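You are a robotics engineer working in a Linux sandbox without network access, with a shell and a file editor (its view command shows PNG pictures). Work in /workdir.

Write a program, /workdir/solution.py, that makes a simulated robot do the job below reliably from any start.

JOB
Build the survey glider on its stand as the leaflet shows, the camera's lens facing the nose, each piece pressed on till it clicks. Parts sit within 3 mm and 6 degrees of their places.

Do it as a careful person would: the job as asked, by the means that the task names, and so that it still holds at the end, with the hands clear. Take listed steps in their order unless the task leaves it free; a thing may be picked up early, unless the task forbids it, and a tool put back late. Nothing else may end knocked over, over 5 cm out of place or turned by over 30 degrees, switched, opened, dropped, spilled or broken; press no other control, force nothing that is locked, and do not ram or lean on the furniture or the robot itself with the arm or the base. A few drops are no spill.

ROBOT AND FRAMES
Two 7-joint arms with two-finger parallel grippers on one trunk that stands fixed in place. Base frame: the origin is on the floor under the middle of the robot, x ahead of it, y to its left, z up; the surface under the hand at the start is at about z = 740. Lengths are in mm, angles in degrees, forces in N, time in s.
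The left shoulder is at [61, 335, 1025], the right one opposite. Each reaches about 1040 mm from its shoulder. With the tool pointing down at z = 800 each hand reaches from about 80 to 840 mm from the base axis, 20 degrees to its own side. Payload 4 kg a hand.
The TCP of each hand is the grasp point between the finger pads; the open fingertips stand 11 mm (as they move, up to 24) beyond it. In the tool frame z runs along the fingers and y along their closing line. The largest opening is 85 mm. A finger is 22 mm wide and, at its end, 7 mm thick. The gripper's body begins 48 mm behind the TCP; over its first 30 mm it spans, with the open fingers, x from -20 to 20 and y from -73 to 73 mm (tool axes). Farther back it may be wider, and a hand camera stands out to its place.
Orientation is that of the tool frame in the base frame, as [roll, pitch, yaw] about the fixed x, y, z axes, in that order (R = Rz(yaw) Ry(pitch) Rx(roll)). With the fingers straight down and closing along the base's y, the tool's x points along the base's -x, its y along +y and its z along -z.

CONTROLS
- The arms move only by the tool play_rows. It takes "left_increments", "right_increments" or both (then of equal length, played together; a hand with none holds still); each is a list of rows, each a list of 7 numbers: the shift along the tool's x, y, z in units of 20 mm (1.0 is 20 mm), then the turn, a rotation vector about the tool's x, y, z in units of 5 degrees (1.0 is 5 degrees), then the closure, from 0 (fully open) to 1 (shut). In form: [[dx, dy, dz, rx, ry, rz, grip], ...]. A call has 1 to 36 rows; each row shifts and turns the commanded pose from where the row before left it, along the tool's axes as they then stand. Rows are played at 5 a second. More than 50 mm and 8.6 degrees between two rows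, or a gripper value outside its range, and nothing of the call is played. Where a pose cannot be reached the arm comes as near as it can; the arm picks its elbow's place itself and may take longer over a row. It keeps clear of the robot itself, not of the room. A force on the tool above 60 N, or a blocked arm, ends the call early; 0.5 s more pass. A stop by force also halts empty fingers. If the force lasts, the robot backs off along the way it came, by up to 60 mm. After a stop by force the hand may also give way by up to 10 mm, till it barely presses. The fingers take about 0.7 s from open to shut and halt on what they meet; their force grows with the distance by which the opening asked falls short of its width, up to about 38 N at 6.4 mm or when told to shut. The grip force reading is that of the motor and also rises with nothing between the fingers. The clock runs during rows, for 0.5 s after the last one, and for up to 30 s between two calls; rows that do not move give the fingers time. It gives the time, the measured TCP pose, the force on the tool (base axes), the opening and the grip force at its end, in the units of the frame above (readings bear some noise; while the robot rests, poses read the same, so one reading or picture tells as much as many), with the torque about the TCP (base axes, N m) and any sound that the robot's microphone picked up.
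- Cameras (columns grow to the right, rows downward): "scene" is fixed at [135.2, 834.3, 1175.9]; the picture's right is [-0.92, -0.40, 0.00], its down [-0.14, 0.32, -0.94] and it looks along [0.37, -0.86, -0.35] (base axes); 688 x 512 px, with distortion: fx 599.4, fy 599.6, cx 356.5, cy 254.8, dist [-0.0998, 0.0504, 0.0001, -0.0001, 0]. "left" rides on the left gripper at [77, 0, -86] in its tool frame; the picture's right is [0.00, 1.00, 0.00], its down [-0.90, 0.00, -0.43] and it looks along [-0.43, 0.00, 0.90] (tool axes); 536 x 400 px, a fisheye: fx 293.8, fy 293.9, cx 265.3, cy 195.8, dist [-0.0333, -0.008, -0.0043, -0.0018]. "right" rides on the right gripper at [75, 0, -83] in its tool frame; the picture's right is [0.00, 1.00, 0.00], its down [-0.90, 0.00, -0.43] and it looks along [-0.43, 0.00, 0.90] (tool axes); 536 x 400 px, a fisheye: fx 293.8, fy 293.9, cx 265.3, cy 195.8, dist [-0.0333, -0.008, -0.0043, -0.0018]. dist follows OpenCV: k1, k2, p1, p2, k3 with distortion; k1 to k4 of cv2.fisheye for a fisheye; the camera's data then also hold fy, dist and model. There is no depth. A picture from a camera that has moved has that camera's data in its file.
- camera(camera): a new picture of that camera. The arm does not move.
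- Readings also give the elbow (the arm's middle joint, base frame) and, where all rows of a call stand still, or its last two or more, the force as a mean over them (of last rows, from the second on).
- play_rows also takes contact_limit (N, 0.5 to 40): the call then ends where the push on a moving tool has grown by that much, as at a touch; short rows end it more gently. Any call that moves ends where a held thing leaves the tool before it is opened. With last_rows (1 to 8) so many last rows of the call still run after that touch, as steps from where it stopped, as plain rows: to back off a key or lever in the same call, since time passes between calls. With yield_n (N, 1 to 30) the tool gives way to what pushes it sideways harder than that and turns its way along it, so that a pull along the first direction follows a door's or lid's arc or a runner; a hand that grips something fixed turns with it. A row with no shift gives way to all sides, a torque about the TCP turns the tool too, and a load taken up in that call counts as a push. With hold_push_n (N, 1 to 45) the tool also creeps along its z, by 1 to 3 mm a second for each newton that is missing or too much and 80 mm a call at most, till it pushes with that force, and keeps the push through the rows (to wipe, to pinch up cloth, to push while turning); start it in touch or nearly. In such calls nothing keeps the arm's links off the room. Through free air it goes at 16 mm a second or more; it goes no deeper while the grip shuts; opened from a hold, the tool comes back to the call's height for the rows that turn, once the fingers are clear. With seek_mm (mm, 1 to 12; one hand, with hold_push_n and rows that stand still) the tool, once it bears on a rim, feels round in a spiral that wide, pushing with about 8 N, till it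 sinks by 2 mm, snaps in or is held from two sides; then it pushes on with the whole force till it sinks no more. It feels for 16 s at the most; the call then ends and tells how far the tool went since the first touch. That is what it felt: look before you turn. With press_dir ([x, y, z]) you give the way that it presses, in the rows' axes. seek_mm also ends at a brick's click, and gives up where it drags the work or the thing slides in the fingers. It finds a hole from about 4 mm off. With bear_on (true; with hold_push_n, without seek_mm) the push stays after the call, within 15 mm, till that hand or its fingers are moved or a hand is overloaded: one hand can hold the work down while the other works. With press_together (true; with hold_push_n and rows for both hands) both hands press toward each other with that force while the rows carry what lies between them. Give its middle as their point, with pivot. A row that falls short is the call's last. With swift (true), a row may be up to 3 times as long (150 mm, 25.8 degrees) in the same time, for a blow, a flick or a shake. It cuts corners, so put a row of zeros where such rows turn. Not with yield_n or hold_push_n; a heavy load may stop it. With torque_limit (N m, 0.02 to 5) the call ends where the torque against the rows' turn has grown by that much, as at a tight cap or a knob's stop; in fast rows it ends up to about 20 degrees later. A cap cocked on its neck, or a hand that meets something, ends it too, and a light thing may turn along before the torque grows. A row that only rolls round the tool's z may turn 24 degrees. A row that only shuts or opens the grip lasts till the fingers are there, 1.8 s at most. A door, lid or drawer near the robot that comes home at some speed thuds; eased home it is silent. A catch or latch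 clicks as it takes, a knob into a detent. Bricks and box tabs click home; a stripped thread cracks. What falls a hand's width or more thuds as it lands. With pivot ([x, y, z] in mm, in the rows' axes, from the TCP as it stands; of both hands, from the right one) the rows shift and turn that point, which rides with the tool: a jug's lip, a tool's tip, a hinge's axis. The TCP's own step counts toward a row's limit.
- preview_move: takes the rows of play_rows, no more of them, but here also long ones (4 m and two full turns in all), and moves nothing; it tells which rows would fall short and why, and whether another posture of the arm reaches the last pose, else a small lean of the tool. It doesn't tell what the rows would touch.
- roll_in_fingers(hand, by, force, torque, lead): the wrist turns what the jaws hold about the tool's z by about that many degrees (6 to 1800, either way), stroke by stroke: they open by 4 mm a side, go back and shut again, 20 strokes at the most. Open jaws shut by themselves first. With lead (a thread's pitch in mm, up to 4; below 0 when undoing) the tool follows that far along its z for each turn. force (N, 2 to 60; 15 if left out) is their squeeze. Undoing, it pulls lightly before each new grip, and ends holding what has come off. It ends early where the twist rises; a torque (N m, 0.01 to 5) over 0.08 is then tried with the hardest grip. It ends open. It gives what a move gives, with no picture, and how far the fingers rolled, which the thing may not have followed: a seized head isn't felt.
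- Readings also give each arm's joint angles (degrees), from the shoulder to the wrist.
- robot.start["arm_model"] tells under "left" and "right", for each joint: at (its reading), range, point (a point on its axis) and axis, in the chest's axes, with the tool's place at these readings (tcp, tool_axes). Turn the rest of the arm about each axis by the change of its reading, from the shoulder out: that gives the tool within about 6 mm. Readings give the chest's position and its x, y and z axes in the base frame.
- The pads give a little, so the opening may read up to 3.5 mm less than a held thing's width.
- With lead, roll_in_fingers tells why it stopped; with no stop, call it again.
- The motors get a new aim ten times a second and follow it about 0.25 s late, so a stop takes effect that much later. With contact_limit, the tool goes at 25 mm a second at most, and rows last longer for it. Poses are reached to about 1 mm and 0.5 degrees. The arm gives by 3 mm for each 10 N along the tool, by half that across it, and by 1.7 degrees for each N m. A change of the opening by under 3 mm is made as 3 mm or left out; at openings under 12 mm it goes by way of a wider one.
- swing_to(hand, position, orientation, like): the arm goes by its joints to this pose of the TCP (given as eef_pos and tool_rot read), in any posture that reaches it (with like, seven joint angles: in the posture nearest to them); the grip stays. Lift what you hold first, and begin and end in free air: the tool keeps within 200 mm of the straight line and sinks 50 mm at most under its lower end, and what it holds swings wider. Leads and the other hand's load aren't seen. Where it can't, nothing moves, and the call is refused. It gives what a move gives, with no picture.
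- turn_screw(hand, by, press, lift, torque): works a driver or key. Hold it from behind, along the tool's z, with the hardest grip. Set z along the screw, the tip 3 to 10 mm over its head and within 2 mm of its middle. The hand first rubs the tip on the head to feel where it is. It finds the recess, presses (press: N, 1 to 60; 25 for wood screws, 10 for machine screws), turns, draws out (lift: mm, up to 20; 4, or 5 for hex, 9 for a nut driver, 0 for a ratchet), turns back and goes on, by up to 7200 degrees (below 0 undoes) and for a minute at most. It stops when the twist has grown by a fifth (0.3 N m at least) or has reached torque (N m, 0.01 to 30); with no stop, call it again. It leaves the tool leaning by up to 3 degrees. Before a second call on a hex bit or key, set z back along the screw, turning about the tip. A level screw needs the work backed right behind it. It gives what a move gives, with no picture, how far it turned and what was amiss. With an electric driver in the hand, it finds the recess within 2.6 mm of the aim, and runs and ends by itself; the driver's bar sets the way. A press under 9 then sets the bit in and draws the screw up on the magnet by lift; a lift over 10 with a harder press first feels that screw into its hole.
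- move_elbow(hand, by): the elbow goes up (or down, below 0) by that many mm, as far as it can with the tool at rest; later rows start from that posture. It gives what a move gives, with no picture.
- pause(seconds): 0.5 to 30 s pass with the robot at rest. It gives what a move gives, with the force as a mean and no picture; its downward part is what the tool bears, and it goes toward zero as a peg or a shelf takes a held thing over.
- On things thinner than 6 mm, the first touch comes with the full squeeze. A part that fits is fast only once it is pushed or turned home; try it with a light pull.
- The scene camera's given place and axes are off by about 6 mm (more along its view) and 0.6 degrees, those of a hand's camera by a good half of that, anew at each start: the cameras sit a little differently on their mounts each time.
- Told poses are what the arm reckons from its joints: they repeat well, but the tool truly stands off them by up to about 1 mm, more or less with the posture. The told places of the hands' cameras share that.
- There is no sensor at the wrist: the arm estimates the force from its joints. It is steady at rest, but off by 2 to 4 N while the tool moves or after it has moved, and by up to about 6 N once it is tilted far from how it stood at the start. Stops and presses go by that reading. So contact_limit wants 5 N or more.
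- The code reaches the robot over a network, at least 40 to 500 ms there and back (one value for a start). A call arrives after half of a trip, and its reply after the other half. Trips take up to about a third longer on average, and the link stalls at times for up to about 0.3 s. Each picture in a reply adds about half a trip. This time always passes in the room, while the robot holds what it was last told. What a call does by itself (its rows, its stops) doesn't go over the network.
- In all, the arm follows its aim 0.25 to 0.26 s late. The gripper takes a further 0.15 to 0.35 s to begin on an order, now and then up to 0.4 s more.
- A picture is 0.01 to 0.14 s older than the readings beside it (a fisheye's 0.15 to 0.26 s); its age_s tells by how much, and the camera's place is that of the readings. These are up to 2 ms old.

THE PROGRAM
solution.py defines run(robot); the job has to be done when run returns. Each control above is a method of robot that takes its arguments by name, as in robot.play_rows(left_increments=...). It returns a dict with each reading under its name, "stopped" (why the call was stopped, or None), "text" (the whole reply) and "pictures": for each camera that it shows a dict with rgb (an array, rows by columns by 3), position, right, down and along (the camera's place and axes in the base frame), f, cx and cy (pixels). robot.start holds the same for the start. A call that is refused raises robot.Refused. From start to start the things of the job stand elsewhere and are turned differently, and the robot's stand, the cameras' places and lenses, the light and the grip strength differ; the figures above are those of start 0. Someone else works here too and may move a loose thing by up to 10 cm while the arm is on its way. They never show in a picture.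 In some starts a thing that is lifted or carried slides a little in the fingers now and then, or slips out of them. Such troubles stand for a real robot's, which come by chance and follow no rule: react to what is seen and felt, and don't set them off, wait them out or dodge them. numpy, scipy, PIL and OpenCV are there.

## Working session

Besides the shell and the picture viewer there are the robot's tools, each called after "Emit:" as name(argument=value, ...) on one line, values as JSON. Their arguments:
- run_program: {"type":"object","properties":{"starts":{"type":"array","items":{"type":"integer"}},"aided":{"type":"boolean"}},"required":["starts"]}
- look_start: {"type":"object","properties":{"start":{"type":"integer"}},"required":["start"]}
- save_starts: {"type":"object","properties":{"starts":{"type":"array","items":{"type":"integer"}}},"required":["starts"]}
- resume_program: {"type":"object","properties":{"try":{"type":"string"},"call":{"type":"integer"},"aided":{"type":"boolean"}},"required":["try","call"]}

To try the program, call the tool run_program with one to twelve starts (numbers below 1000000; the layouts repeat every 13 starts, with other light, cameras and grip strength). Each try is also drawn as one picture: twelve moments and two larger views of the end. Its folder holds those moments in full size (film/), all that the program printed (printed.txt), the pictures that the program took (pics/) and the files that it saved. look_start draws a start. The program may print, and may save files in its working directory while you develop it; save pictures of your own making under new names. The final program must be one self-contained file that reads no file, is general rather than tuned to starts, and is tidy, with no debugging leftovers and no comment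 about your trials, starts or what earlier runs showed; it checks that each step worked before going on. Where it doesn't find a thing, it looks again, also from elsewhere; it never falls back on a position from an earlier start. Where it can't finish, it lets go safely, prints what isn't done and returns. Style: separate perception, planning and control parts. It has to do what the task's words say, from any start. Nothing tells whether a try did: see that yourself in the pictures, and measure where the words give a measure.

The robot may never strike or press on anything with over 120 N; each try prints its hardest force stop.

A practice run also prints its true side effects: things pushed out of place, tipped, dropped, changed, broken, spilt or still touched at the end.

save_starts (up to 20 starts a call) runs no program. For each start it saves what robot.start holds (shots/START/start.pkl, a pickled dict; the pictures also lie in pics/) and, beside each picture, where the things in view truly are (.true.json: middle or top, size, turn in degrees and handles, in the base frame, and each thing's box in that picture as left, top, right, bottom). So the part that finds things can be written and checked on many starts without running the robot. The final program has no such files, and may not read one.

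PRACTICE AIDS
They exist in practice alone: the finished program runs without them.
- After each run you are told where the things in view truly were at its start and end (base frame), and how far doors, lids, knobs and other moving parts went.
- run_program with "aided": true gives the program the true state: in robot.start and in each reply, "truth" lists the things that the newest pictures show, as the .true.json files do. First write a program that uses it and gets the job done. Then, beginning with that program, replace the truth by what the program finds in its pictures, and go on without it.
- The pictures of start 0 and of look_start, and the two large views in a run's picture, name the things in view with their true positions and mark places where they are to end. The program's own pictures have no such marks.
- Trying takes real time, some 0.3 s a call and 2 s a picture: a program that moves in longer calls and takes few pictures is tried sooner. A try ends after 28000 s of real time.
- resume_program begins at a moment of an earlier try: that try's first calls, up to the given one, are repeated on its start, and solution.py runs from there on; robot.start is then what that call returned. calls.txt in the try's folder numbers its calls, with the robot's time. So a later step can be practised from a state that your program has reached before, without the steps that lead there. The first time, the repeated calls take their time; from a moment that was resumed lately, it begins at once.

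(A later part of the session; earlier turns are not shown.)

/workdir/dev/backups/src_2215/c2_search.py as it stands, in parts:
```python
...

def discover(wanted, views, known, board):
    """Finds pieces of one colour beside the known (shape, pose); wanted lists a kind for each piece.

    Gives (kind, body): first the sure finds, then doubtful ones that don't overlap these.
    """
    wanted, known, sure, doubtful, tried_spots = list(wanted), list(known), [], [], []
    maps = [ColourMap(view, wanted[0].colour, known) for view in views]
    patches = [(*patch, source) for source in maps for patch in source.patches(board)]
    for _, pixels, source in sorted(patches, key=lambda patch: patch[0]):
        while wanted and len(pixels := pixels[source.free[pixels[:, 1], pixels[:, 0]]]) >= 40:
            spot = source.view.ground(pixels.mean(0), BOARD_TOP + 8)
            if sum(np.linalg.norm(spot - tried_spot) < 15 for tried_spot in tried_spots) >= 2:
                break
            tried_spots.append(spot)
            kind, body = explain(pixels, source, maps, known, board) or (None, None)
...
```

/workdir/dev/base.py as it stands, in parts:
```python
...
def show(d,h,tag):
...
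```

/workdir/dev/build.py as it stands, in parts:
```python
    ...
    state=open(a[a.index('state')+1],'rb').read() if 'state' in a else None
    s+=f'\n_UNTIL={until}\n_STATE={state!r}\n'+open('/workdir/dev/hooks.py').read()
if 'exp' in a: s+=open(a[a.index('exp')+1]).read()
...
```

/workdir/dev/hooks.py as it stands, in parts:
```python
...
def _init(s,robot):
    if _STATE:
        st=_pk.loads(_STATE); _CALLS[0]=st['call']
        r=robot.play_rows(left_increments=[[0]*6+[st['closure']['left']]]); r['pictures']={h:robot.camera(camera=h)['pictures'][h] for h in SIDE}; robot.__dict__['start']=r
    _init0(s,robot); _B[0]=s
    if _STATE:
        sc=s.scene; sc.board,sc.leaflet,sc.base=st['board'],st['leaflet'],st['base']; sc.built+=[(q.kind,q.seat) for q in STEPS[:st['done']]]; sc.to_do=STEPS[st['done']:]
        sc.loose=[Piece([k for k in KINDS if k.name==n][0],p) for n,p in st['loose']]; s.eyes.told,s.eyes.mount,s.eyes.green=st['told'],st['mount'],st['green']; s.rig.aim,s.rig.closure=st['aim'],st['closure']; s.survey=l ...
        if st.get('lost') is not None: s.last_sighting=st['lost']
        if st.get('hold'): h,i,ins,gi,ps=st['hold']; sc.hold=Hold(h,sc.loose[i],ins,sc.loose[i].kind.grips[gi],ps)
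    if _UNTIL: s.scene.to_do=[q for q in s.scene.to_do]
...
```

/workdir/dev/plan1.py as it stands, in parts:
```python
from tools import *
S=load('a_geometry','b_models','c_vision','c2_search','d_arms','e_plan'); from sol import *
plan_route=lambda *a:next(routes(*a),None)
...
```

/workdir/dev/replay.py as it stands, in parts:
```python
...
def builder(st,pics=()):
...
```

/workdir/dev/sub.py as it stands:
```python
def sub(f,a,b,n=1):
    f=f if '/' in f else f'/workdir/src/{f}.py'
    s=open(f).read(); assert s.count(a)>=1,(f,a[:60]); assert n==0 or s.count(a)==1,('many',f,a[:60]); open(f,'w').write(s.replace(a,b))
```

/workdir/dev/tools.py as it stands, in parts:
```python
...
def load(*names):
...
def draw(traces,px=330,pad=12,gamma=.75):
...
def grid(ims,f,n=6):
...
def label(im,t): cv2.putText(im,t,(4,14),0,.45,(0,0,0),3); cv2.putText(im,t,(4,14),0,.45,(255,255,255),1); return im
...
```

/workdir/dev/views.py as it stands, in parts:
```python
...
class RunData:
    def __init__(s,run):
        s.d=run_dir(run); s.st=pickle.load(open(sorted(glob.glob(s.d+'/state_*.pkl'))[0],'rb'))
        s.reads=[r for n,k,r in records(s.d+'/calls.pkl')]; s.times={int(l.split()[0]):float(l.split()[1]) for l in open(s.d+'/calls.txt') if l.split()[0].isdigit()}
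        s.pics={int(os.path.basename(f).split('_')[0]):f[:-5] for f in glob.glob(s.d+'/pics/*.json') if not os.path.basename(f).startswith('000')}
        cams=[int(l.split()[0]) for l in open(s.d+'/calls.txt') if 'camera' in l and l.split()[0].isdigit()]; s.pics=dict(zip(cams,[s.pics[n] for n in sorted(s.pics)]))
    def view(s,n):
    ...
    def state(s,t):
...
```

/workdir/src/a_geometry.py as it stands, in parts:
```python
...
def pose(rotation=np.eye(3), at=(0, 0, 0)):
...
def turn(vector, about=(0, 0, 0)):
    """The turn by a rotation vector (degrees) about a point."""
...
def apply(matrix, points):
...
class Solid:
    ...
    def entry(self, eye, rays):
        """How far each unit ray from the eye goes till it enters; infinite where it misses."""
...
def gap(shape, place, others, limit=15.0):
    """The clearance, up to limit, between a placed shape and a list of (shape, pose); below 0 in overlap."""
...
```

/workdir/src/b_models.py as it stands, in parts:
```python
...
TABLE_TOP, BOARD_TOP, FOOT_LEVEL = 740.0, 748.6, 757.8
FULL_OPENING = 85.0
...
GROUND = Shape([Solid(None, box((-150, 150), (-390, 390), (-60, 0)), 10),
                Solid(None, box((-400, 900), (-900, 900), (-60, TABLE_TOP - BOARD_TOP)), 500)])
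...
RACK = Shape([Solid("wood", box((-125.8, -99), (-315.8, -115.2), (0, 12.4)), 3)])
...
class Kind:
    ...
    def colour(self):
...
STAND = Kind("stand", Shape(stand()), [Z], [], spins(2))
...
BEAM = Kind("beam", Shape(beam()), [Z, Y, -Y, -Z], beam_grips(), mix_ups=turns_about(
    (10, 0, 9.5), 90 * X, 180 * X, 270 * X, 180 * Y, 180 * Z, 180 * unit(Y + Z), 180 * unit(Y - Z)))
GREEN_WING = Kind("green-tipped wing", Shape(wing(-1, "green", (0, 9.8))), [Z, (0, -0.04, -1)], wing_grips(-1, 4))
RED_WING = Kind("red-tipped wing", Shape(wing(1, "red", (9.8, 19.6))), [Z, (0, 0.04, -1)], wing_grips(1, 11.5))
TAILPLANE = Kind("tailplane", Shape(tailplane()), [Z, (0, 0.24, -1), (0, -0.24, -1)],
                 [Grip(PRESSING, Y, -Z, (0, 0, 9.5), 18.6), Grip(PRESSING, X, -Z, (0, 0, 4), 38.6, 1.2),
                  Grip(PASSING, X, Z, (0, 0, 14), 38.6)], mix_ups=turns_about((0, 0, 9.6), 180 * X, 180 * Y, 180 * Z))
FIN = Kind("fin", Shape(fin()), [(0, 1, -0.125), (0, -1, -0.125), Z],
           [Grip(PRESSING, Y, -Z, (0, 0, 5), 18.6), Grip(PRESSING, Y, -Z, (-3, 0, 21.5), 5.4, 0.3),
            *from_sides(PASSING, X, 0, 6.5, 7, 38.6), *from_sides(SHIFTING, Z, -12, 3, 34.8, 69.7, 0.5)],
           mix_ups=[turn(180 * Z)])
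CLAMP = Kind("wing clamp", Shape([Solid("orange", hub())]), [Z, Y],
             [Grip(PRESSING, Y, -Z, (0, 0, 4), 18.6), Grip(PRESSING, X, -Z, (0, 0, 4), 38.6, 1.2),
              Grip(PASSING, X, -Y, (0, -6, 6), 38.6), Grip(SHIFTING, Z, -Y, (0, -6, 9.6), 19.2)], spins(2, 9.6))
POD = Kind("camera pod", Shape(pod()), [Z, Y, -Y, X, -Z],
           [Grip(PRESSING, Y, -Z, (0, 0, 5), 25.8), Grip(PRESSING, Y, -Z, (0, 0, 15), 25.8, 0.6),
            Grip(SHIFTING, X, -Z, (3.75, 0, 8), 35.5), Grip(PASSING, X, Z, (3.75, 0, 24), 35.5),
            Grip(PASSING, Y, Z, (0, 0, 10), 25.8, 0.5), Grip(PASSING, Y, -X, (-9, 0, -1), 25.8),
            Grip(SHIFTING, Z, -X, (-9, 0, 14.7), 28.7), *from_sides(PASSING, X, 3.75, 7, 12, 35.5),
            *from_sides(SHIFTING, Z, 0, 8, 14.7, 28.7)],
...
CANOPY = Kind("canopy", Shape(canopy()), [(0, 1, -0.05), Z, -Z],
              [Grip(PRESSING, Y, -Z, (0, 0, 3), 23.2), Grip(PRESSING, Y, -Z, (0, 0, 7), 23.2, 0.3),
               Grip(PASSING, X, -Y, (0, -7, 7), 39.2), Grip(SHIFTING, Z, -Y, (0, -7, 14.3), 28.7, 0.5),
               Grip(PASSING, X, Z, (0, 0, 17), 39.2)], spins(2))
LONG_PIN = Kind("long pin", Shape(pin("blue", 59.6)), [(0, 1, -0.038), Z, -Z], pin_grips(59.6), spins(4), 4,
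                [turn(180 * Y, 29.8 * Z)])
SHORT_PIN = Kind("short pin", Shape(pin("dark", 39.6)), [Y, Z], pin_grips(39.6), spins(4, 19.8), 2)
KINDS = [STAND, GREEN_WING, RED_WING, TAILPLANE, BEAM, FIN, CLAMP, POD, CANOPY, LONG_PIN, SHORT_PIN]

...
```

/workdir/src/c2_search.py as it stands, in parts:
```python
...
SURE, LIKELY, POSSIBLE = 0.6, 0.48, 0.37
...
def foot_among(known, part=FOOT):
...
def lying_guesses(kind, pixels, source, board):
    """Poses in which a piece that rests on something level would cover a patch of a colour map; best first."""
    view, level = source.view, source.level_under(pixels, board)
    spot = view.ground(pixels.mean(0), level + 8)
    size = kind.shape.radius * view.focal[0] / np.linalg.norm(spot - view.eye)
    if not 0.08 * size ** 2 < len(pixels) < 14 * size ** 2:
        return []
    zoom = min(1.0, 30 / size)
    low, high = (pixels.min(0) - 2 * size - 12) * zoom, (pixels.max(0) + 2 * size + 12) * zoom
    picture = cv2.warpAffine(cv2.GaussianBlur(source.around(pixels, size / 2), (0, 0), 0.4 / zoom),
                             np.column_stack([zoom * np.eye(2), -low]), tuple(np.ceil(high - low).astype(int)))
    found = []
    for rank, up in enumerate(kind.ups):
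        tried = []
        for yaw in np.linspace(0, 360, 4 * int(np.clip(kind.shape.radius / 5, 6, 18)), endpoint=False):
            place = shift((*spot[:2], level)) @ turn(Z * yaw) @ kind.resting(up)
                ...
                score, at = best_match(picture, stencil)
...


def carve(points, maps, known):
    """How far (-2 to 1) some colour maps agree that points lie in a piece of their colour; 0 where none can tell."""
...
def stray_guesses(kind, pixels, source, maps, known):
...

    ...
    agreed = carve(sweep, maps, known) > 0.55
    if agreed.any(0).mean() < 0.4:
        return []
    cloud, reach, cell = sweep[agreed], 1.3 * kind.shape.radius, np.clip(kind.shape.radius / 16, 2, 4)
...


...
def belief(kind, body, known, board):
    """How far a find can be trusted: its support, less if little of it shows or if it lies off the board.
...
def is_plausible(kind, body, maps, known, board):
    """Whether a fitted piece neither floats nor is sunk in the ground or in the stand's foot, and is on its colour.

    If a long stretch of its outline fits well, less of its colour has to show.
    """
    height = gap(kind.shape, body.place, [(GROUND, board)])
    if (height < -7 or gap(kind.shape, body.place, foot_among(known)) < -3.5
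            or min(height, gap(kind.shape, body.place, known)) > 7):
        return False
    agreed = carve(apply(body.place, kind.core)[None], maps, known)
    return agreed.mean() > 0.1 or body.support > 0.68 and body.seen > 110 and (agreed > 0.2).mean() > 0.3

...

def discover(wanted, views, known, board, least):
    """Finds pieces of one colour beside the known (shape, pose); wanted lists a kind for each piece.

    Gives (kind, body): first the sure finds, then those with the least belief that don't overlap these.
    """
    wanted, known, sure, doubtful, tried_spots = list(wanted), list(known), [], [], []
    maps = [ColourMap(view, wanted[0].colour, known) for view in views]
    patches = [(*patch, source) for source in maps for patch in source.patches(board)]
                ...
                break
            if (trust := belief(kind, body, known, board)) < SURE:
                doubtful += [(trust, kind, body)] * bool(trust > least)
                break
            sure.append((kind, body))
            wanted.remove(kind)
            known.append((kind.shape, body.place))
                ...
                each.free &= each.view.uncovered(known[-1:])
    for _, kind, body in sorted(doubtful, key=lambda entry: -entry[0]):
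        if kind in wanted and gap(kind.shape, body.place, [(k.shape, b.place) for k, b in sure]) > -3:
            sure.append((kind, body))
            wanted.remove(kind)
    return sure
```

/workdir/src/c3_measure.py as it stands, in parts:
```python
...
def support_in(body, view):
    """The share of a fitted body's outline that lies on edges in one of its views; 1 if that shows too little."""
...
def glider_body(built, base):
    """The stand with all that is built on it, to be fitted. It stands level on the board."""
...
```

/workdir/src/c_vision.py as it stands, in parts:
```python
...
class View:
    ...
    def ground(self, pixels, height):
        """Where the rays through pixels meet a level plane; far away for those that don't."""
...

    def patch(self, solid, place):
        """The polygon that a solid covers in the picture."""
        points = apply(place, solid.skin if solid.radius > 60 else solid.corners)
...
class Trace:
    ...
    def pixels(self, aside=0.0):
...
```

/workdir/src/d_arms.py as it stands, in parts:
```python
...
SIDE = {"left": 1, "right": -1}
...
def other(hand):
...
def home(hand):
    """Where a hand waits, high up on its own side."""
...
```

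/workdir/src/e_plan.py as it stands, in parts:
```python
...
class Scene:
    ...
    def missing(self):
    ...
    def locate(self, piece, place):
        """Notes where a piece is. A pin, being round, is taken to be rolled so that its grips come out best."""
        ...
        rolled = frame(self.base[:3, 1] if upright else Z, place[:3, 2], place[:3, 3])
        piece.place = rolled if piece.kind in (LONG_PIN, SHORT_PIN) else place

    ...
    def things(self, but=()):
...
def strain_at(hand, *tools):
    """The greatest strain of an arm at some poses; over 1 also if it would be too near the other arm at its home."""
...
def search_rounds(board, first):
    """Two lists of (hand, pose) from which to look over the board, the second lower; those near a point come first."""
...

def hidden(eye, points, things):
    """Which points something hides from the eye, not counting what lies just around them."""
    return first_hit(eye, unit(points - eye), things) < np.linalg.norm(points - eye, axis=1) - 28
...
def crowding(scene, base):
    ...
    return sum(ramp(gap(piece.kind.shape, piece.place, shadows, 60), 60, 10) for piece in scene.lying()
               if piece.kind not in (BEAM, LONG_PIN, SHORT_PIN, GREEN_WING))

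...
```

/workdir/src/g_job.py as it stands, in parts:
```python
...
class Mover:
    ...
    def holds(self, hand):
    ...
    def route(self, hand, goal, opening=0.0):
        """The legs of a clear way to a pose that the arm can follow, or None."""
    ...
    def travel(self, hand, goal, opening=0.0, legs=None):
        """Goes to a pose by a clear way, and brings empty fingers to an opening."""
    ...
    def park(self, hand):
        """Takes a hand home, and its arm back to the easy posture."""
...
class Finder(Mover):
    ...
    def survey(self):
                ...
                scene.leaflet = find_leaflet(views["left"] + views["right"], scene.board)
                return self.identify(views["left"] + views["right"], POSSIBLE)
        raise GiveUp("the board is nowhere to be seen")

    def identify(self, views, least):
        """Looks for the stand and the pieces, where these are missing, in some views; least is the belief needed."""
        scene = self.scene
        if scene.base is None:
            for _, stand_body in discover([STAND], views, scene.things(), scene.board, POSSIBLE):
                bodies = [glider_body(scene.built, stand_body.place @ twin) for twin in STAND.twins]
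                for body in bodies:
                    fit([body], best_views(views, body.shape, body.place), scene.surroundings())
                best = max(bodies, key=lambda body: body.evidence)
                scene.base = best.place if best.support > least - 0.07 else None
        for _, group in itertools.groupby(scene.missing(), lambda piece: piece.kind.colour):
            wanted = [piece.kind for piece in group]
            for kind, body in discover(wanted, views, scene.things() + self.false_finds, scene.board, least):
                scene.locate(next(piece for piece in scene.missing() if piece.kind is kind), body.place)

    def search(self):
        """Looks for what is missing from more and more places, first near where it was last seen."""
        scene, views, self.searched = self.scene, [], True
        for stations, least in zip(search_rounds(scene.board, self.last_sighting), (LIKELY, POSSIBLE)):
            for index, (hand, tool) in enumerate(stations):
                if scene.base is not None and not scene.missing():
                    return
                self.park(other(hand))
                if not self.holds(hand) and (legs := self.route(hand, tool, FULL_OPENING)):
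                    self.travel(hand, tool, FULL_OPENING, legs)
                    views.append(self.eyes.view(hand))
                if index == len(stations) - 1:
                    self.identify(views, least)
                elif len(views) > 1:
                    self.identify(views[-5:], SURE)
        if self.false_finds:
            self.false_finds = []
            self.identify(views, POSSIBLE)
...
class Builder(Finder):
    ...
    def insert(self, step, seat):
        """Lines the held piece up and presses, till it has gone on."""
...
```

Emit:
run_program(starts=[56])

```text
start 56: the program ran to its end; ended at 33 s after 21 calls; force stops 0; side effects: none; picture: runs/031_start56/film.png
truly, at the start (base frame, mm): glider stand middle [508.0, 40.0, 783.0], turned -90.0 degrees; fuselage beam middle [490.0, 132.0, 759.0], turned -90.0 degrees; long jumbo pin middle [342.0, -170.0, 753.0], turned -144.0 degrees; long jumbo pin middle [451.0, -210.0, 756.0], turned -42.0 degrees; long jumbo pin middle [428.0, -299.0, 756.0], turned -28.0 degrees; long jumbo pin middle [415.0, -208.0, 756.0], turned -8.0 degrees; short jumbo pin middle [358.0, -240.0, 756.0], turned -16.0 degrees; short jumbo pin middle [447.0, -135.0, 756.0], turned 2.0 degrees; green-tipped wing middle [593.0, 296.0, 762.0], turned -88.0 degrees; red-tipped wing middle [598.0, -160.0, 762.0], turned -92.0 degrees; wing clamp middle [424.0, 311.0, 759.0], turned -89.0 degrees; tailplane middle [507.0, -295.0, 759.0], turned 86.0 degrees; tail fin middle [467.0, 273.0, 756.0], turned 174.0 degrees; canopy middle [494.0, 393.0, 760.0], turned 113.0 degrees; camera pod middle [416.0, 367.0, 764.0], turned 51.0 degrees; glider board middle [500.0, 40.0, 750.0],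 turned -90.0 degrees
truly, at the end (base frame, mm): glider stand middle [508.0, 40.0, 783.0], turned -90.0 degrees; fuselage beam middle [490.0, 132.0, 759.0], turned -90.0 degrees; long jumbo pin middle [342.0, -170.0, 753.0], turned -144.0 degrees; long jumbo pin middle [451.0, -210.0, 756.0], turned -42.0 degrees; long jumbo pin middle [428.0, -299.0, 756.0], turned -28.0 degrees; long jumbo pin middle [415.0, -208.0, 756.0], turned -8.0 degrees; short jumbo pin middle [358.0, -240.0, 756.0], turned -16.0 degrees; short jumbo pin middle [447.0, -135.0, 756.0], turned 2.0 degrees; green-tipped wing middle [593.0, 296.0, 762.0], turned -88.0 degrees; red-tipped wing middle [598.0, -160.0, 762.0], turned -92.0 degrees; wing clamp middle [424.0, 311.0, 759.0], turned -89.0 degrees; tailplane middle [507.0, -295.0, 759.0], turned 86.0 degrees; tail fin middle [467.0, 273.0, 756.0], turned 174.0 degrees; canopy middle [494.0, 393.0, 760.0], turned 113.0 degrees; camera pod middle [416.0, 367.0, 764.0], turned 51.0 degrees; teal t-shirt middle [693.0, -460.0, 772.0], its own corners (two of the hem, then the upper outer ends) [[614.0, -465.0, 741.0], [686.0, -456.0, 741.0], [743.0, -559.0, 741.0], [638.0, -384.0, 741.0]], the middle of its top edge [777.0, -483.0, 745.0], 21% lying open
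Stopping: dev stop.
Not done: beam on the stand, long pin in hole 3, long pin in hole 4, long pin in hole 8, long pin in hole 9, short pin in hole 1, short pin in hole 6, green-tipped wing, red-tipped wing, wing clamp, tailplane, fin, canopy, camera pod.
```

```bash
cd /workdir; cat > /tmp/mk.py <<'EOF'
import sys; sys.path.insert(0,'/workdir/dev')
from replay import *
st=pickle.load(open('runs/031_start56/state_00.pkl','rb'))
if st['base'][0,0]>0: st['base']=st['base']@turn(Z*180)
st['done']=6; st['call']=406
L=[(n,p) for n,p in st['loose'] if n not in('beam','long pin','short pin')]+[('short pin',None)]
st['loose']=L; st['closure']={'left':1-22.8/85,'right':0.0}; st['lost']=np.array([450,-100,870.])
pickle.dump(st,open('/tmp/st56.pkl','wb')); print(st['aim'])
EOF
python3 /tmp/mk.py; python3 dev/build.py state /tmp/st56.pkl until 7
```

```text
{'left': array([[-8.71903632e-04, -9.99998099e-01, -1.74380329e-03,
         4.80450000e+02],
       [-9.99999238e-01,  8.70377563e-04,  8.75705371e-04,
         3.70100000e+02],
       [-8.74185939e-04,  1.74456549e-03, -9.99998096e-01,
         1.06025000e+03],
       [ 0.00000000e+00,  0.00000000e+00,  0.00000000e+00,
         1.00000000e+00]]), 'right': array([[ 2.61799089e-03,  9.99996573e-01,  0.00000000e+00,
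         4.80000000e+02],
       [ 9.99996573e-01, -2.61799089e-03,  0.00000000e+00,
        -3.70050000e+02],
       [ 0.00000000e+00,  0.00000000e+00, -1.00000000e+00,
         1.05990000e+03],
       [ 0.00000000e+00,  0.00000000e+00,  0.00000000e+00,
         1.00000000e+00]])}
2730 lines
```

Emit:
resume_program(try="030_start56", call=406)

```text
start 56: the program ran to its end; ended at 1419 s after 177 calls; force stops 1, the hardest at 74 N; side effects: none; picture: runs/032_start56/film.png
truly, at the start (base frame, mm): glider stand middle [508.0, 40.0, 783.0], turned -90.0 degrees; fuselage beam middle [490.0, 132.0, 759.0], turned -90.0 degrees; long jumbo pin middle [342.0, -170.0, 753.0], turned -144.0 degrees; long jumbo pin middle [451.0, -210.0, 756.0], turned -42.0 degrees; long jumbo pin middle [428.0, -299.0, 756.0], turned -28.0 degrees; long jumbo pin middle [415.0, -208.0, 756.0], turned -8.0 degrees; short jumbo pin middle [358.0, -240.0, 756.0], turned -16.0 degrees; short jumbo pin middle [447.0, -135.0, 756.0], turned 2.0 degrees; green-tipped wing middle [593.0, 296.0, 762.0], turned -88.0 degrees; red-tipped wing middle [598.0, -160.0, 762.0], turned -92.0 degrees; wing clamp middle [424.0, 311.0, 759.0], turned -89.0 degrees; tailplane middle [507.0, -295.0, 759.0], turned 86.0 degrees; tail fin middle [467.0, 273.0, 756.0], turned 174.0 degrees; canopy middle [494.0, 393.0, 760.0], turned 113.0 degrees; camera pod middle [416.0, 367.0, 764.0], turned 51.0 degrees; glider board middle [500.0, 40.0, 750.0], turned -90.0 degrees
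truly, at the end (base frame, mm): glider stand middle [508.0, 40.0, 783.0], turned -90.0 degrees; fuselage beam middle [498.0, 40.0, 809.0], turned -90.0 degrees; long jumbo pin middle [568.0, 40.0, 828.0], turned 166.0 degrees; long jumbo pin middle [468.0, 40.0, 828.0], turned 168.0 degrees; long jumbo pin middle [488.0, 40.0, 828.0], turned -102.0 degrees; long jumbo pin middle [588.0, 40.0, 828.0], turned 10.0 degrees; short jumbo pin middle [428.0, 40.0, 818.0], turned -79.0 degrees; short jumbo pin middle [528.0, 40.0, 818.0], turned 179.0 degrees; green-tipped wing middle [593.0, 296.0, 762.0], turned -88.0 degrees; red-tipped wing middle [598.0, -160.0, 762.0], turned -92.0 degrees; wing clamp middle [424.0, 311.0, 759.0], turned -89.0 degrees; tailplane middle [507.0, -295.0, 759.0], turned 86.0 degrees; tail fin middle [467.0, 273.0, 756.0], turned 174.0 degrees; canopy middle [494.0, 393.0, 760.0], turned 113.0 degrees; camera pod middle [416.0, 367.0, 764.0], turned 51.0 degrees; teal t-shirt middle [693.0, -460.0, 772.0], its own corners (two of the hem, then the upper outer ends) [[614.0, -465.0, 741.0], [686.0, -456.0, 741.0], [743.0, -559.0, 741.0], [638.0, -384.0, 741.0]], the middle of its top edge [777.0, -483.0, 745.0], 21% lying open
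short pin in hole 6: the right hand did not get where it should
short pin in hole 6: the short pin is no longer where it was seen
short pin in hole 6: the fingers can't get at the short pin
short pin in hole 6: done
Stopping: dev stop.
Not done: green-tipped wing, red-tipped wing, wing clamp, tailplane, fin, canopy, camera pod.
```

```bash
cd /workdir; cut -c1-260 runs/032_start56/log.txt
```

```text
 642.0 == short pin in hole 6 cpu 1 mem 91
 642.0    state 6 call 409
 642.0  search ['short pin']
 644.3    move right [549.5, -30.4, 1008.4] off [269.  177.7] dj 7 [-24.0, 60.0, -32.0, 125.0, -79.0, 29.0, -3.0] stopped in row 6 (right hand): the force on the tool passed its limit at 74 N (the reading []
 644.3   EXC search Mishap('the right hand did not get where it should')
 651.5  search ['short pin']
 656.6   not found short pin  
 660.2   not found short pin  
 669.1    move left [459.5, -0.4, 1008.4] off [2.4 0.4] dj 10 [14.0, 38.0, -50.0, 71.0, 28.0, 82.0, 29.0]  []
 669.1   not found short pin  
 700.9   not found short pin  
 735.5   not found short pin  
 767.6   not found short pin  
 796.5   not found short pin  
 830.4   found short pin [425.0, 43.7, 771.1] [-0.    1.    0.01]
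 830.4  take right short pin [425.0, 43.7, 771.1] (0, -4.5, 1)X lean10 c3.4 open28 
 845.6   track#1 short pin 0.36/0.36 d[-2.1, 2.4, 0.1] a0
 847.7   not found short pin  
 847.7   track#3 short pin 0.26/1.00 d[1.2, -0.1, -0.7] a6 | short pin 0.44/0.44 d[-0.0, -0.0, -0.2] a1
 847.7   EXC take Mishap('the short pin is no longer where it was seen')
 852.1  search ['short pin']
 862.1   not found short pin  
 869.2   not found short pin  
 875.9   not found short pin  
 903.4   not found short pin  
 937.3   not found short pin  
 971.6   not found short pin  
1005.4   not found short pin  
1039.5    move right [469.5, 229.6, 938.4] off [2.6 0.1] dj 6 [51.0, 68.0, -26.0, 12.0, 25.0, 101.0, 33.0]  []
1039.5   found short pin [380.4, -236.0, 761.3] [ 0.    1.   -0.09]
1057.8  search ['short pin']
1062.4   not found short pin  
1066.2   not found short pin  
1070.1   not found short pin  
1107.0   not found short pin  
1139.1   not found short pin  
1171.2   not found short pin  
1191.2   not found short pin  
1225.0   not found short pin  
1237.2   not found short pin  
1269.5   not found short pin  
1304.0   not found short pin  
1336.5   not found short pin  
1373.4   found short pin [428.2, 17.0, 757.3] [ 0.01 -0.01  1.  ]
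1373.4  take left short pin [428.2, 17.0, 757.3] (4, 0, 24)Y lean-10 c1.2 open28 
1378.9   track#4 short pin 0.82/0.82 d[0.6, -0.0, -0.7] a4
1380.8   track#6 short pin 0.80/0.84 d[-0.2, -0.9, 1.5] a7
1384.9   closed left 12.1 for 11.8
1386.5   held#7 l [0.82] n1 [-1.1, -0.1, -0.0] [0.4, 0.3, -0.1] 
1386.5  seat left [527.7, 39.5, 798.7]
1397.4   watch right [470.1, -105.9, 907.5] eye [1.0, -232.0, 93.0] setbacks 1
1397.4   held#9 lr [0.64, 0.83] n11 [0.8, 0.5, -1.6] [-0.3, -0.6, -1.5]  G0.71 d[1.4, -0.6, 1.0] @[-19.4, 1.3, 39.0] tilt0.5 yaw91.2
1399.8   held#11 lr [0.6, 0.79] n11 [0.6, 0.0, -0.1] [0.1, -0.7, -0.4]  G0.72 d[0.1, 0.2, -0.4] @[-21.0, 1.9, 29.3] tilt1.1 yaw90.4
1406.1    PRESS 35.0 3 moved [  1.    0.2 -27.9] F [-2.2, 0.7, 4.9] w 12.1 ['the left tool went since the first touch: [1.4, 0.1, -14.9]', 'heard: snap'] it sank and bears again, or is held from two sides
1410.2   seated#13 0.71 0.73 [-0.1, 0.1, -1.8] [0.2, 0.0, 0.3]
1410.2    state 7 call 579
1418.8 end cpu 790
```

```bash
cd /workdir; cat > dev/foot2.py <<'EOF'
"""foot2.py RUN t0 t1 x y: what explain gives for each patch in the views of a search"""
from views import *
import sol
R=RunData(sys.argv[1]); t0,t1=map(float,sys.argv[2:4]); P0=np.array(sys.argv[4:6],float); st=R.state(t0+.05); b=builder(st); sc=b.scene
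if sc.hold: sc.hold.piece.place=None
sc.hold=None
V=[R.view(k) for k in sorted(R.pics) if t0<R.times.get(k,1e9)<=t1+1]; print(len(V)); ims=[]
_e=sol.explain
def ex(pixels,source,maps,known,board):
    t=time.process_time(); r=_e(pixels,source,maps,known,board); spot=source.view.ground(pixels.mean(0),BOARD_TOP+8); near=np.linalg.norm(spot[:2]-P0)<40
    s=f'     {"*" if near else " "} patch {len(pixels)} {spot.round()} {time.process_time()-t:.1f}s'
    if r:
        k,q=r; A=carve(apply(q.place,k.core)[None],maps,known); print(s,'=>',f'b{belief(k,q,known,board):.2f} s{q.support:.2f} n{q.seen:.0f} e{q.evidence:.0f}',apply(q.place,k.shape.centre).round(1).tolist(),q.place[:3,2].round(2),f'c{A.mean():.2f}/p{(A>.2).mean():.2f}/z{(np.abs(A)<.01).mean():.2f}',[round(support_in(q,t.view),2) for t in q.traces])
        if belief(k,q,known,board)>.37: ims.extend(label(draw([t],200,20),str(apply(q.place,k.shape.centre).round())) for t in q.traces[:3])
    elif near or os.environ.get('ALL'): print(s)
    return r
sol.explain=ex
for sel in sys.argv[6:] or [':']:
    a,z=[int(x) if x else None for x in sel.split(':')]; t=time.process_time(); print('views',sel)
    r=discover([sc.missing()[0].kind],V[a:z],sc.things(),sc.board,POSSIBLE); print([apply(q.place,k.shape.centre).round(1).tolist() for k,q in r],f'{time.process_time()-t:.0f}s')
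if ims: grid(ims[:36],'/workdir/v/a.png',6)
EOF
ALL=1 timeout 570 python3 dev/foot2.py 032_start56 651.4 830.4 429 17 0:4 :
```

```text
0
views 0:4
[] 0s
views :
[] 0s
```

View /workdir/v/a.png

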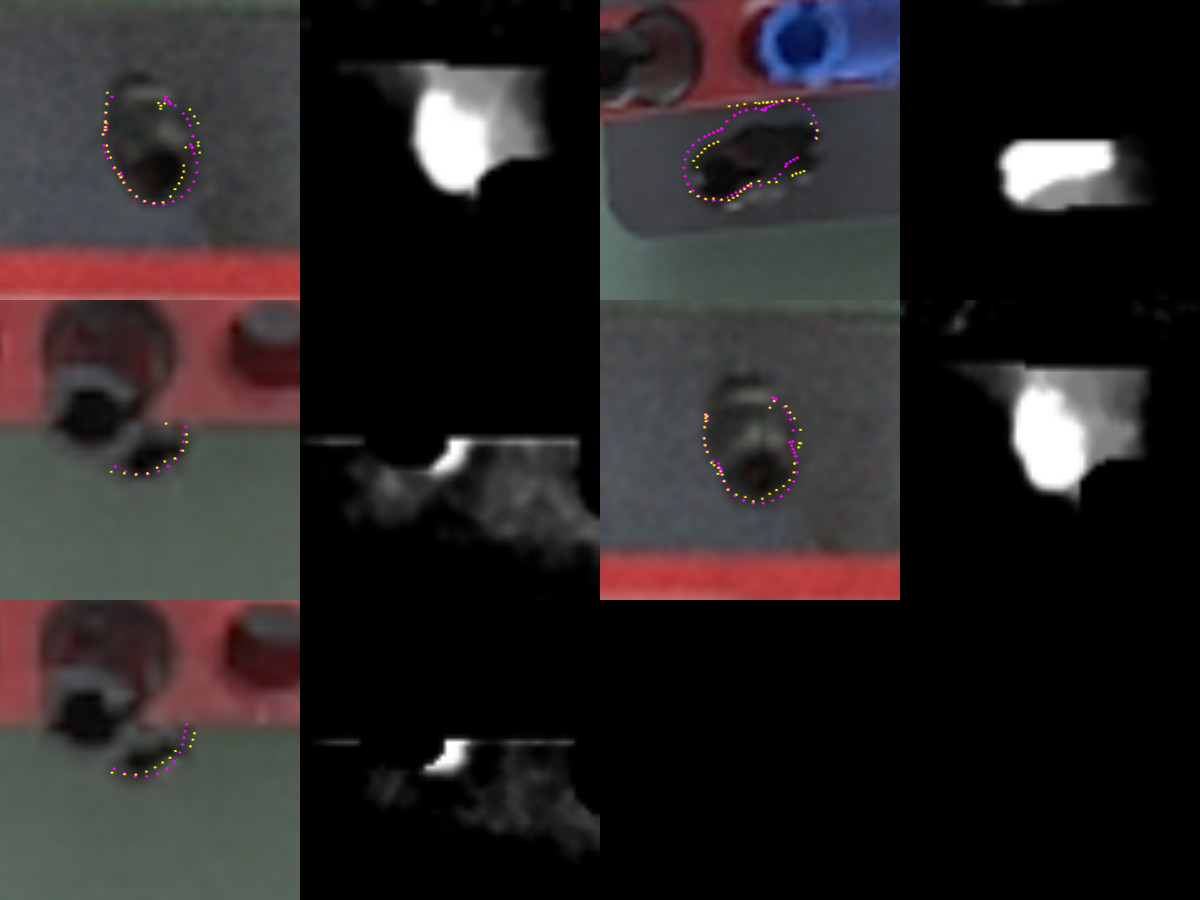

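```bash
cd /workdir; ls runs/032_start56/pics | head -8; ls runs/032_start56/pics/*.json | wc -l; grep -c camera runs/032_start56/calls.txt; head -3 runs/032_start56/calls.txt; sed -i 's/s.pics=dict(zip(cams,/s.pics=dict(zip(cams[-len(s.pics):] if len(cams)>len(s.pics)+3 else cams,/' dev/views.py; ALL=1 timeout 570 python3 dev/foot2.py 032_start56 651.4 830.4 429 17 0:4 :
```

```text
453_left.json
453_left.png
454_right.json
454_right.png
462_right.json
462_right.png
465_right.json
465_right.png
45
160
1 1.8 s play_rows
2 6.2 s swing_to
3 10.2 s swing_to
9
views 0:4
       patch 56 [612.  56. 757.] 1.2s
       patch 136 [390. -91. 757.] 0.0s
       patch 92 [ 388. -126.  757.] 0.0s
       patch 112 [ 387. -160.  757.] 0.3s
       patch 46 [387. -91. 757.] 0.0s
     * patch 250 [419.  13. 757.] 1.1s => b0.48 s0.43 n106 e8 [428.6, 16.6, 774.6] [-0.02 -0.01  1.  ] c0.51/p0.78/z0.22 [1.0, 1.0, 1.0]
       patch 72 [ 386. -191.  757.] 0.5s
     * patch 277 [424.  23. 757.] 1.1s => b0.48 s0.43 n105 e8 [428.6, 16.6, 774.6] [-0.02 -0.01  1.  ] c0.51/p0.78/z0.22 [1.0, 1.0, 1.0]
       patch 1153 [ 385. -196.  757.] 2.9s
       patch 313 [ 356. -178.  757.] 1.9s
       patch 176 [608. -51. 757.] 0.0s
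       patch 126 [ 619. -340.  757.] 1.1s => b0.32 s0.38 n129 e4 [627.5, -338.4, 754.8] [0.89 0.46 0.  ] c0.24/p0.68/z0.01 [1.0, 0.34, 1.0]
       patch 4601 [288. 107. 757.] 1.3s
       patch 4357 [287. -52. 757.] 2.2s
       patch 801 [ 492. -364.  757.] 0.3s
       patch 51 [ 358. -178.  757.] 1.4s
       patch 3622 [ 474. -438.  757.] 0.0s
       patch 699 [ 523. -358.  757.] 0.1s
       patch 214 [ 471. -358.  757.] 0.0s
       patch 54 [ 378. -337.  757.] 0.6s
       patch 11860 [ 299. -184.  757.] 5.9s
       patch 8932 [296. -26. 757.] 5.2s
       patch 977 [ 300. -177.  757.] 2.5s
[[428.6, 16.6, 774.6]] 30s
views :
       patch 84 [ 387. -227.  757.] 0.6s
       patch 77 [ 388. -193.  757.] 1.3s
       patch 82 [ 387. -261.  757.] 0.0s
       patch 56 [ 387. -160.  757.] 1.5s
       patch 44 [ 387. -126.  757.] 0.8s
       patch 56 [612.  56. 757.] 0.1s
       patch 136 [390. -91. 757.] 0.1s
       patch 92 [ 388. -126.  757.] 0.1s
       patch 112 [ 387. -160.  757.] 1.3s
       patch 46 [387. -91. 757.] 0.0s
     * patch 250 [419.  13. 757.] 1.3s => b0.44 s0.36 n176 e2 [430.1, 22.6, 780.7] [0.01 0.01 1.  ] c0.38/p0.73/z0.00 [1.0, 0.3, 1.0, 1.0]
       patch 72 [ 386. -191.  757.] 0.8s
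     * patch 277 [424.  23. 757.] 1.5s
       patch 313 [ 356. -178.  757.] 3.1s
       patch 98 [419. 293. 757.] 1.1s
       patch 48 [ 373. -182.  757.] 0.6s
     * patch 480 [422.  28. 757.] 1.6s => b0.44 s0.37 n172 e3 [428.9, 20.2, 776.7] [ 0.01 -0.12  0.99] c0.74/p0.99/z0.00 [1.0, 1.0, 1.0, 1.0]
       patch 75 [ 373. -254.  757.] 1.3s
       patch 43 [ 379. -277.  757.] 0.4s
       patch 102 [ 359. -144.  757.] 0.6s
       patch 56 [423. 342. 757.] 2.2s
       patch 176 [608. -51. 757.] 0.0s
       patch 126 [ 619. -340.  757.] 0.9s
       patch 88 [496. -28. 757.] 0.0s
       patch 4601 [288. 107. 757.] 0.0s
       patch 4357 [287. -52. 757.] 2.9s
       patch 44 [ 495. -383.  757.] 0.5s
       patch 77 [ 373. -119.  757.] 1.1s
       patch 240 [ 675. -376.  757.] 2.4s
       patch 124 [ 655. -413.  757.] 3.1s
       patch 93 [313.  60. 757.] 0.0s
       patch 334 [311. 209. 757.] 0.4s
       patch 3294 [ 544. -466.  757.] 1.7s
       patch 1640 [285.  11. 757.] 0.6s => b0.17 s0.31 n230 e-10 [303.4, -14.6, 759.0] [-0.09  0.03  1.  ] c0.24/p0.80/z0.00 [0.32, 0.43, 1.0, 0.06]
       patch 801 [ 492. -364.  757.] 2.8s
       patch 51 [ 358. -178.  757.] 0.9s
       patch 3622 [ 474. -438.  757.] 0.0s
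       patch 699 [ 523. -358.  757.] 5.8s
       patch 214 [ 471. -358.  757.] 2.8s
       patch 10205 [ 288. -159.  757.] 6.6s
       patch 54 [ 378. -337.  757.] 0.5s
       patch 3355 [287. 120. 757.] 0.0s
       patch 11860 [ 299. -184.  757.] 9.3s
       patch 9648 [ 297. -268.  757.] 7.4s
       patch 8932 [296. -26. 757.] 0.0s
       patch 640 [ 718. -414.  757.] 4.6s => b0.38 s0.54 n117 e23 [737.6, -416.8, 755.2] [ 0.49 -0.82 -0.3 ] c0.69/p0.98/z0.00 [1.0, 1.0, 1.0, 1.0]
       patch 77 [ 684. -454.  757.] 2.9s
       patch 145 [295. 164. 757.] 0.0s
       patch 977 [ 300. -177.  757.] 4.0s
[[428.9, 20.2, 776.7]] 82s
```

```bash
cd /workdir; cat > /tmp/e.py <<'EOF'
import sys; sys.path.insert(0,'/workdir/dev')
from sub import sub
sub('b_models','''KINDS = [STAND, GREEN_WING, RED_WING, TAILPLANE, BEAM, FIN, CLAMP, POD, CANOPY, LONG_PIN, SHORT_PIN]''',
'''PINS = (LONG_PIN, SHORT_PIN)
KINDS = [STAND, GREEN_WING, RED_WING, TAILPLANE, BEAM, FIN, CLAMP, POD, CANOPY, *PINS]''')
sub('e_plan','piece.kind in (LONG_PIN, SHORT_PIN) else','piece.kind in PINS else')
sub('e_plan','(BEAM, LONG_PIN, SHORT_PIN, GREEN_WING)','(BEAM, *PINS, GREEN_WING)')
sub('c2_search','''    """Whether a fitted piece neither floats nor is sunk in the ground or in the stand's foot, and is on its colour.

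    If a long stretch of its outline fits well, less of its colour has to show.
    """
    height = gap(kind.shape, body.place, [(GROUND, board)])
    if (height < -7 or gap(kind.shape, body.place, foot_among(known)) < -3.5
            or min(height, gap(kind.shape, body.place, known)) > 7):
        return False
''','''    """Whether a fitted piece neither floats nor is sunk in the ground, the foot or the rack, and is on its colour.

    A pin may stand in the rack. If a long stretch of the outline fits well, less of the colour has to show.
    """
    rack = [] if kind in PINS and abs(body.place[2, 2]) > 0.9 else [(RACK, board)]
    height, *others = (gap(kind.shape, body.place, things)
                       for things in ([(GROUND, board)], foot_among(known), rack, known))
    if height < -7 or others[0] < -3.5 or others[1] < -5 or min(height, *others) > 7:
        return False
''')
sub('c2_search','''    height, *others = (gap(kind.shape, body.place, things)
                       for things in ([(GROUND, board)], foot_among(known), rack, known))
    if height < -7 or others[0] < -3.5 or others[1] < -5 or min(height, *others) > 7:
''','''    to_ground, to_foot, to_rack, to_any = (gap(kind.shape, body.place, things)
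                                           for things in ([(GROUND, board)], foot_among(known), rack, known))
    if to_ground < -7 or to_foot < -3.5 or to_rack < -5 or min(to_ground, to_any) > 7:
''')
sub('c2_search','''def discover(wanted, views, known, board, least):
    """Finds pieces of one colour beside the known (shape, pose); wanted lists a kind for each piece.

    Gives (kind, body): first the sure finds, then those with the least belief that don't overlap these.
    """
    wanted, known, sure, doubtful, tried_spots = list(wanted), list(known), [], [], []
''','''def discover(wanted, views, known, board):
    """Finds pieces of one colour beside the known (shape, pose); wanted lists a kind for each piece.

    Gives (belief, kind, pose): first the sure finds, then the best of the possible ones that don't overlap these.
    """
    wanted, known, finds, doubtful, tried_spots = list(wanted), list(known), [], [], []
''')
sub('c2_search','''            if (trust := belief(kind, body, known, board)) < SURE:
                doubtful += [(trust, kind, body)] * bool(trust > least)
                break
            sure.append((kind, body))
''','''            if (trust := belief(kind, body, known, board)) < SURE:
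                doubtful.append((trust, kind, body.place))
                break
            finds.append((trust, kind, body.place))
''')
sub('c2_search','''    for _, kind, body in sorted(doubtful, key=lambda entry: -entry[0]):
        if kind in wanted and gap(kind.shape, body.place, [(k.shape, b.place) for k, b in sure]) > -3:
            sure.append((kind, body))
            wanted.remove(kind)
    return sure
''','''    for trust, kind, place in sorted(doubtful, key=lambda entry: -entry[0]):
        if trust > POSSIBLE and kind in wanted and gap(kind.shape, place, [(k.shape, p) for _, k, p in finds]) > -3:
            finds.append((trust, kind, place))
            wanted.remove(kind)
    return finds
''')
sub('c2_search','''    size = kind.shape.radius * view.focal[0] / np.linalg.norm(spot - view.eye)
    if not 0.08 * size ** 2 < len(pixels) < 14 * size ** 2:
''','''    size = view.size_of(kind.shape, spot)
    if not 0.08 * size ** 2 < len(pixels) < 14 * size ** 2:
''')
sub('c2_search','''    if agreed.any(0).mean() < 0.4:
''','''    if agreed.any(0).mean() < 0.4 or len(pixels) > 8 * source.view.size_of(kind.shape, sweep.mean((0, 1))) ** 2:
''')
sub('c_vision','''    def patch(self, solid, place):
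''','''    def size_of(self, shape, point):
        """The radius in pixels that a shape would have at a point."""
        return shape.radius * self.focal[0] / np.linalg.norm(point - self.eye)

    def patch(self, solid, place):
''')
sub('e_plan','''def hidden(eye, points, things):
''','''def close_stations(spot):
    """Some (hand, pose) from which to look down at a spot from near by, from several sides."""
    hand = "left" if spot[1] > 0 else "right"
    return [(hand, pose(home(hand)[:3, :3], (spot[0] + x, spot[1] + y * SIDE[hand], BOARD_TOP + 140)))
            for x, y in ((-45, 105), (45, 105), (45, 15), (-45, 15))]


def hidden(eye, points, things):
''')
sub('g_job','''        """Looks for the stand and the pieces, where these are missing, in some views; least is the belief needed."""
        scene = self.scene
        if scene.base is None:
            for _, stand_body in discover([STAND], views, scene.things(), scene.board, POSSIBLE):
                bodies = [glider_body(scene.built, stand_body.place @ twin) for twin in STAND.twins]
''','''        """Looks for the stand and the pieces, where these are missing, in some views; least is the belief needed.

        Gives the spots at which a piece may lie, but with less than that belief.
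        """
        scene, spots = self.scene, []
        if scene.base is None:
            for _, _, place in discover([STAND], views, scene.things(), scene.board):
                bodies = [glider_body(scene.built, place @ twin) for twin in STAND.twins]
''')
sub('g_job','''            for kind, body in discover(wanted, views, scene.things() + self.false_finds, scene.board, least):
                scene.locate(next(piece for piece in scene.missing() if piece.kind is kind), body.place)

    def search(self):
        """Looks for what is missing from more and more places, first near where it was last seen."""
        scene, views, self.searched = self.scene, [], True
        for stations, least in zip(search_rounds(scene.board, self.last_sighting), (LIKELY, POSSIBLE)):
            for index, (hand, tool) in enumerate(stations):
                if scene.base is not None and not scene.missing():
                    return
                self.park(other(hand))
                if not self.holds(hand) and (legs := self.route(hand, tool, FULL_OPENING)):
                    self.travel(hand, tool, FULL_OPENING, legs)
                    views.append(self.eyes.view(hand))
                if index == len(stations) - 1:
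                    self.identify(views, least)
                elif len(views) > 1:
                    self.identify(views[-5:], SURE)
        if self.false_finds:
''','''            for trust, kind, place in discover(wanted, views, scene.things() + self.false_finds, scene.board):
                if trust >= least:
                    scene.locate(next(piece for piece in scene.missing() if piece.kind is kind), place)
                else:
                    spots.append(apply(place, kind.shape.centre))
        return spots

    def look_from(self, stations):
        """The views from those of some (hand, pose) that an empty hand can get to."""
        views = []
        for hand, tool in stations:
            self.park(other(hand))
            if not self.holds(hand) and (legs := self.route(hand, tool, FULL_OPENING)):
                self.travel(hand, tool, FULL_OPENING, legs)
                views.append(self.eyes.view(hand))
        return views

    def search(self):
        """Looks for what is missing from more and more places, first near where it was last seen.

        A spot at which it may lie is looked at from near by.
        """
        scene, views, inspected, self.searched = self.scene, [], [], True
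        for stations, least in zip(search_rounds(scene.board, self.last_sighting), (LIKELY, POSSIBLE)):
            for station in stations:
                views += self.look_from([station])
                for spot in self.identify(views[-5:], SURE) if len(views) > 1 else ():
                    if all(np.linalg.norm(spot - earlier) > 40 for earlier in inspected):
                        inspected.append(spot)
                        near = self.look_from(close_stations(spot))
                        self.identify(near, SURE)
                        views += near
                if station is stations[-1]:
                    self.identify(views, least)
                if scene.base is not None and not scene.missing():
                    return
        if self.false_finds:
''')
sub('g_job','''                return self.identify(views["left"] + views["right"], POSSIBLE)
''','''                self.identify(views["left"] + views["right"], POSSIBLE)
                return
''')
EOF
python3 /tmp/e.py; sed -i 's/r=discover(\[sc.missing()\[0\].kind\],V\[a:z\],sc.things(),sc.board,POSSIBLE); print(\[apply(q.place,k.shape.centre).round(1).tolist() for k,q in r\]/r=discover([sc.missing()[0].kind],V[a:z],sc.things(),sc.board); print([(round(w,2),apply(q,k.shape.centre).round(1).tolist()) for w,k,q in r]/' dev/foot2.py; timeout 570 python3 dev/foot2.py 032_start56 852.2 1039 429 17 0:2 0:3 0:4 :8;  timeout 570 python3 dev/foot2.py 032_start56 1057.9 1373 429 17 :8 8:
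```

```text
9
views 0:2
     * patch 363 [423.  21. 757.] 0.2s => b0.42 s0.40 n70 e3 [427.7, 19.0, 778.2] [-0.02 -0.05  1.  ] c0.44/p0.96/z0.00 [1.0, 1.0]
       patch 1039 [ 300. -175.  757.] 0.4s => b0.17 s0.34 n116 e-2 [305.0, -116.5, 761.0] [-0.03  0.1   0.99] c0.52/p0.91/z0.00 [0.46, 1.0]
[(0.42, [427.7, 19.0, 778.2])] 1s
views 0:3
     * patch 363 [423.  21. 757.] 0.2s => b0.43 s0.37 n131 e2 [429.5, 22.5, 786.6] [ 0.04 -0.    1.  ] c0.29/p0.69/z0.00 [1.0, 1.0, 1.0]
     * patch 294 [421.  16. 757.] 0.2s => b0.43 s0.37 n130 e3 [428.2, 22.4, 780.3] [-0.01  0.04  1.  ] c0.34/p0.78/z0.00 [0.32, 1.0, 1.0]
       patch 1039 [ 300. -175.  757.] 0.4s => b0.17 s0.34 n116 e-2 [305.0, -116.5, 761.0] [-0.03  0.1   0.99] c0.52/p0.91/z0.00 [0.46, 1.0]
[(0.43, [428.2, 22.4, 780.3])] 1s
views 0:4
     * patch 363 [423.  21. 757.] 1.4s => b0.41 s0.34 n179 e-2 [428.9, 20.6, 778.1] [ 0.05 -0.09  1.  ] c0.63/p0.93/z0.01 [1.0, 1.0, 1.0, 1.0]
     * patch 203 [420.  14. 757.] 1.5s => b0.39 s0.32 n173 e-5 [428.8, 22.5, 780.0] [0.   0.05 1.  ] c0.34/p0.73/z0.01 [1.0, 0.32, 1.0, 1.0]
[(0.41, [428.9, 20.6, 778.1])] 16s
views :8
     * patch 363 [423.  21. 757.] 1.7s => b0.41 s0.34 n179 e-2 [428.9, 20.6, 778.1] [ 0.05 -0.09  1.  ] c0.63/p0.93/z0.01 [1.0, 1.0, 1.0, 1.0]
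     * patch 203 [420.  14. 757.] 1.7s => b0.39 s0.32 n173 e-5 [428.8, 22.5, 780.0] [0.   0.05 1.  ] c0.34/p0.73/z0.01 [1.0, 0.32, 1.0, 1.0]
       patch 3201 [287. 120. 757.] 0.8s => b0.17 s0.32 n194 e-6 [305.7, 169.6, 760.2] [-0.02 -0.03  1.  ] c0.28/p0.76/z0.01 [0.36, 0.39, 1.0, 1.0]
       patch 562 [ 720. -410.  757.] 4.4s => b0.37 s0.53 n109 e20 [738.5, -418.0, 753.0] [ 0.47 -0.82 -0.34] c0.64/p0.94/z0.00 [1.0, 1.0, 1.0, 1.0]
[(0.41, [428.9, 20.6, 778.1])] 53s
14
views :8
     * patch 292 [424.  22. 757.] 1.6s => b0.49 s0.42 n162 e12 [428.3, 19.5, 775.0] [ 0.01 -0.13  0.99] c0.64/p0.92/z0.08 [1.0, 1.0, 1.0, 1.0]
     * patch 181 [418.  14. 757.] 1.8s => b0.50 s0.44 n155 e13 [428.1, 19.5, 775.0] [ 0.01 -0.13  0.99] c0.63/p0.91/z0.09 [1.0, 1.0, 1.0, 1.0]
       patch 706 [ 716. -413.  757.] 3.9s => b0.41 s0.57 n115 e26 [737.4, -416.8, 756.6] [ 0.48 -0.83 -0.29] c0.66/p0.97/z0.02 [1.0, 1.0, 1.0, 1.0]
[(0.5, [428.1, 19.5, 775.0])] 44s
views 8:
     * patch 247 [428.  17. 757.] 2.6s => b0.59 s0.50 n245 e38 [429.8, 13.6, 780.1] [-0.03  0.06 -1.  ] c0.47/p0.73/z0.04 [0.38, 0.34, 1.0, 0.82]
     * patch 457 [420.  17. 757.] 2.5s => b0.59 s0.50 n247 e38 [429.9, 13.6, 780.4] [ 0.02 -0.08  1.  ] c0.50/p0.74/z0.06 [0.39, 0.32, 1.0, 0.82]
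[(0.59, [429.8, 13.6, 780.1])] 69s
```

```bash
cd /workdir; cat > /tmp/e.py <<'EOF'
import sys; sys.path.insert(0,'/workdir/dev')
from sub import sub
sub('e_plan','''    return [(hand, pose(home(hand)[:3, :3], (spot[0] + x, spot[1] + y * SIDE[hand], BOARD_TOP + 140)))
            for x, y in ((-45, 105), (45, 105), (45, 15), (-45, 15))]
''','''    tools = [pose(home(hand)[:3, :3], (spot[0] + x, spot[1] + y * SIDE[hand], BOARD_TOP + 140))
             for x, y in ((-45, 105), (45, 105), (45, 15), (-45, 15))]
    return [(hand, tool) for tool in tools if strain_at(hand, tool) < 0.92]
''')
sub('/workdir/dev/hooks.py',"s.rig.aim,s.rig.closure=st['aim'],st['closure']","s.rig.aim,s.rig.closure=st['aim'] or s.rig.aim,st['closure']")
import pickle
st=pickle.load(open('/tmp/st56.pkl','rb')); st['aim']=None; pickle.dump(st,open('/tmp/st56.pkl','wb'))
from replay import *
for sp in ((429,17),(429,-17),(330,-300),(660,30),(700,-300),(260,100),(600,380)): print(sp,len(close_stations(np.array([*sp,760.]))))
EOF
python3 /tmp/e.py; python3 dev/build.py state /tmp/st56.pkl until 7
```

```text
(429, 17) 4
(429, -17) 4
(330, -300) 4
(660, 30) 4
(700, -300) 4
(260, 100) 3
(600, 380) 4
2766 lines
```

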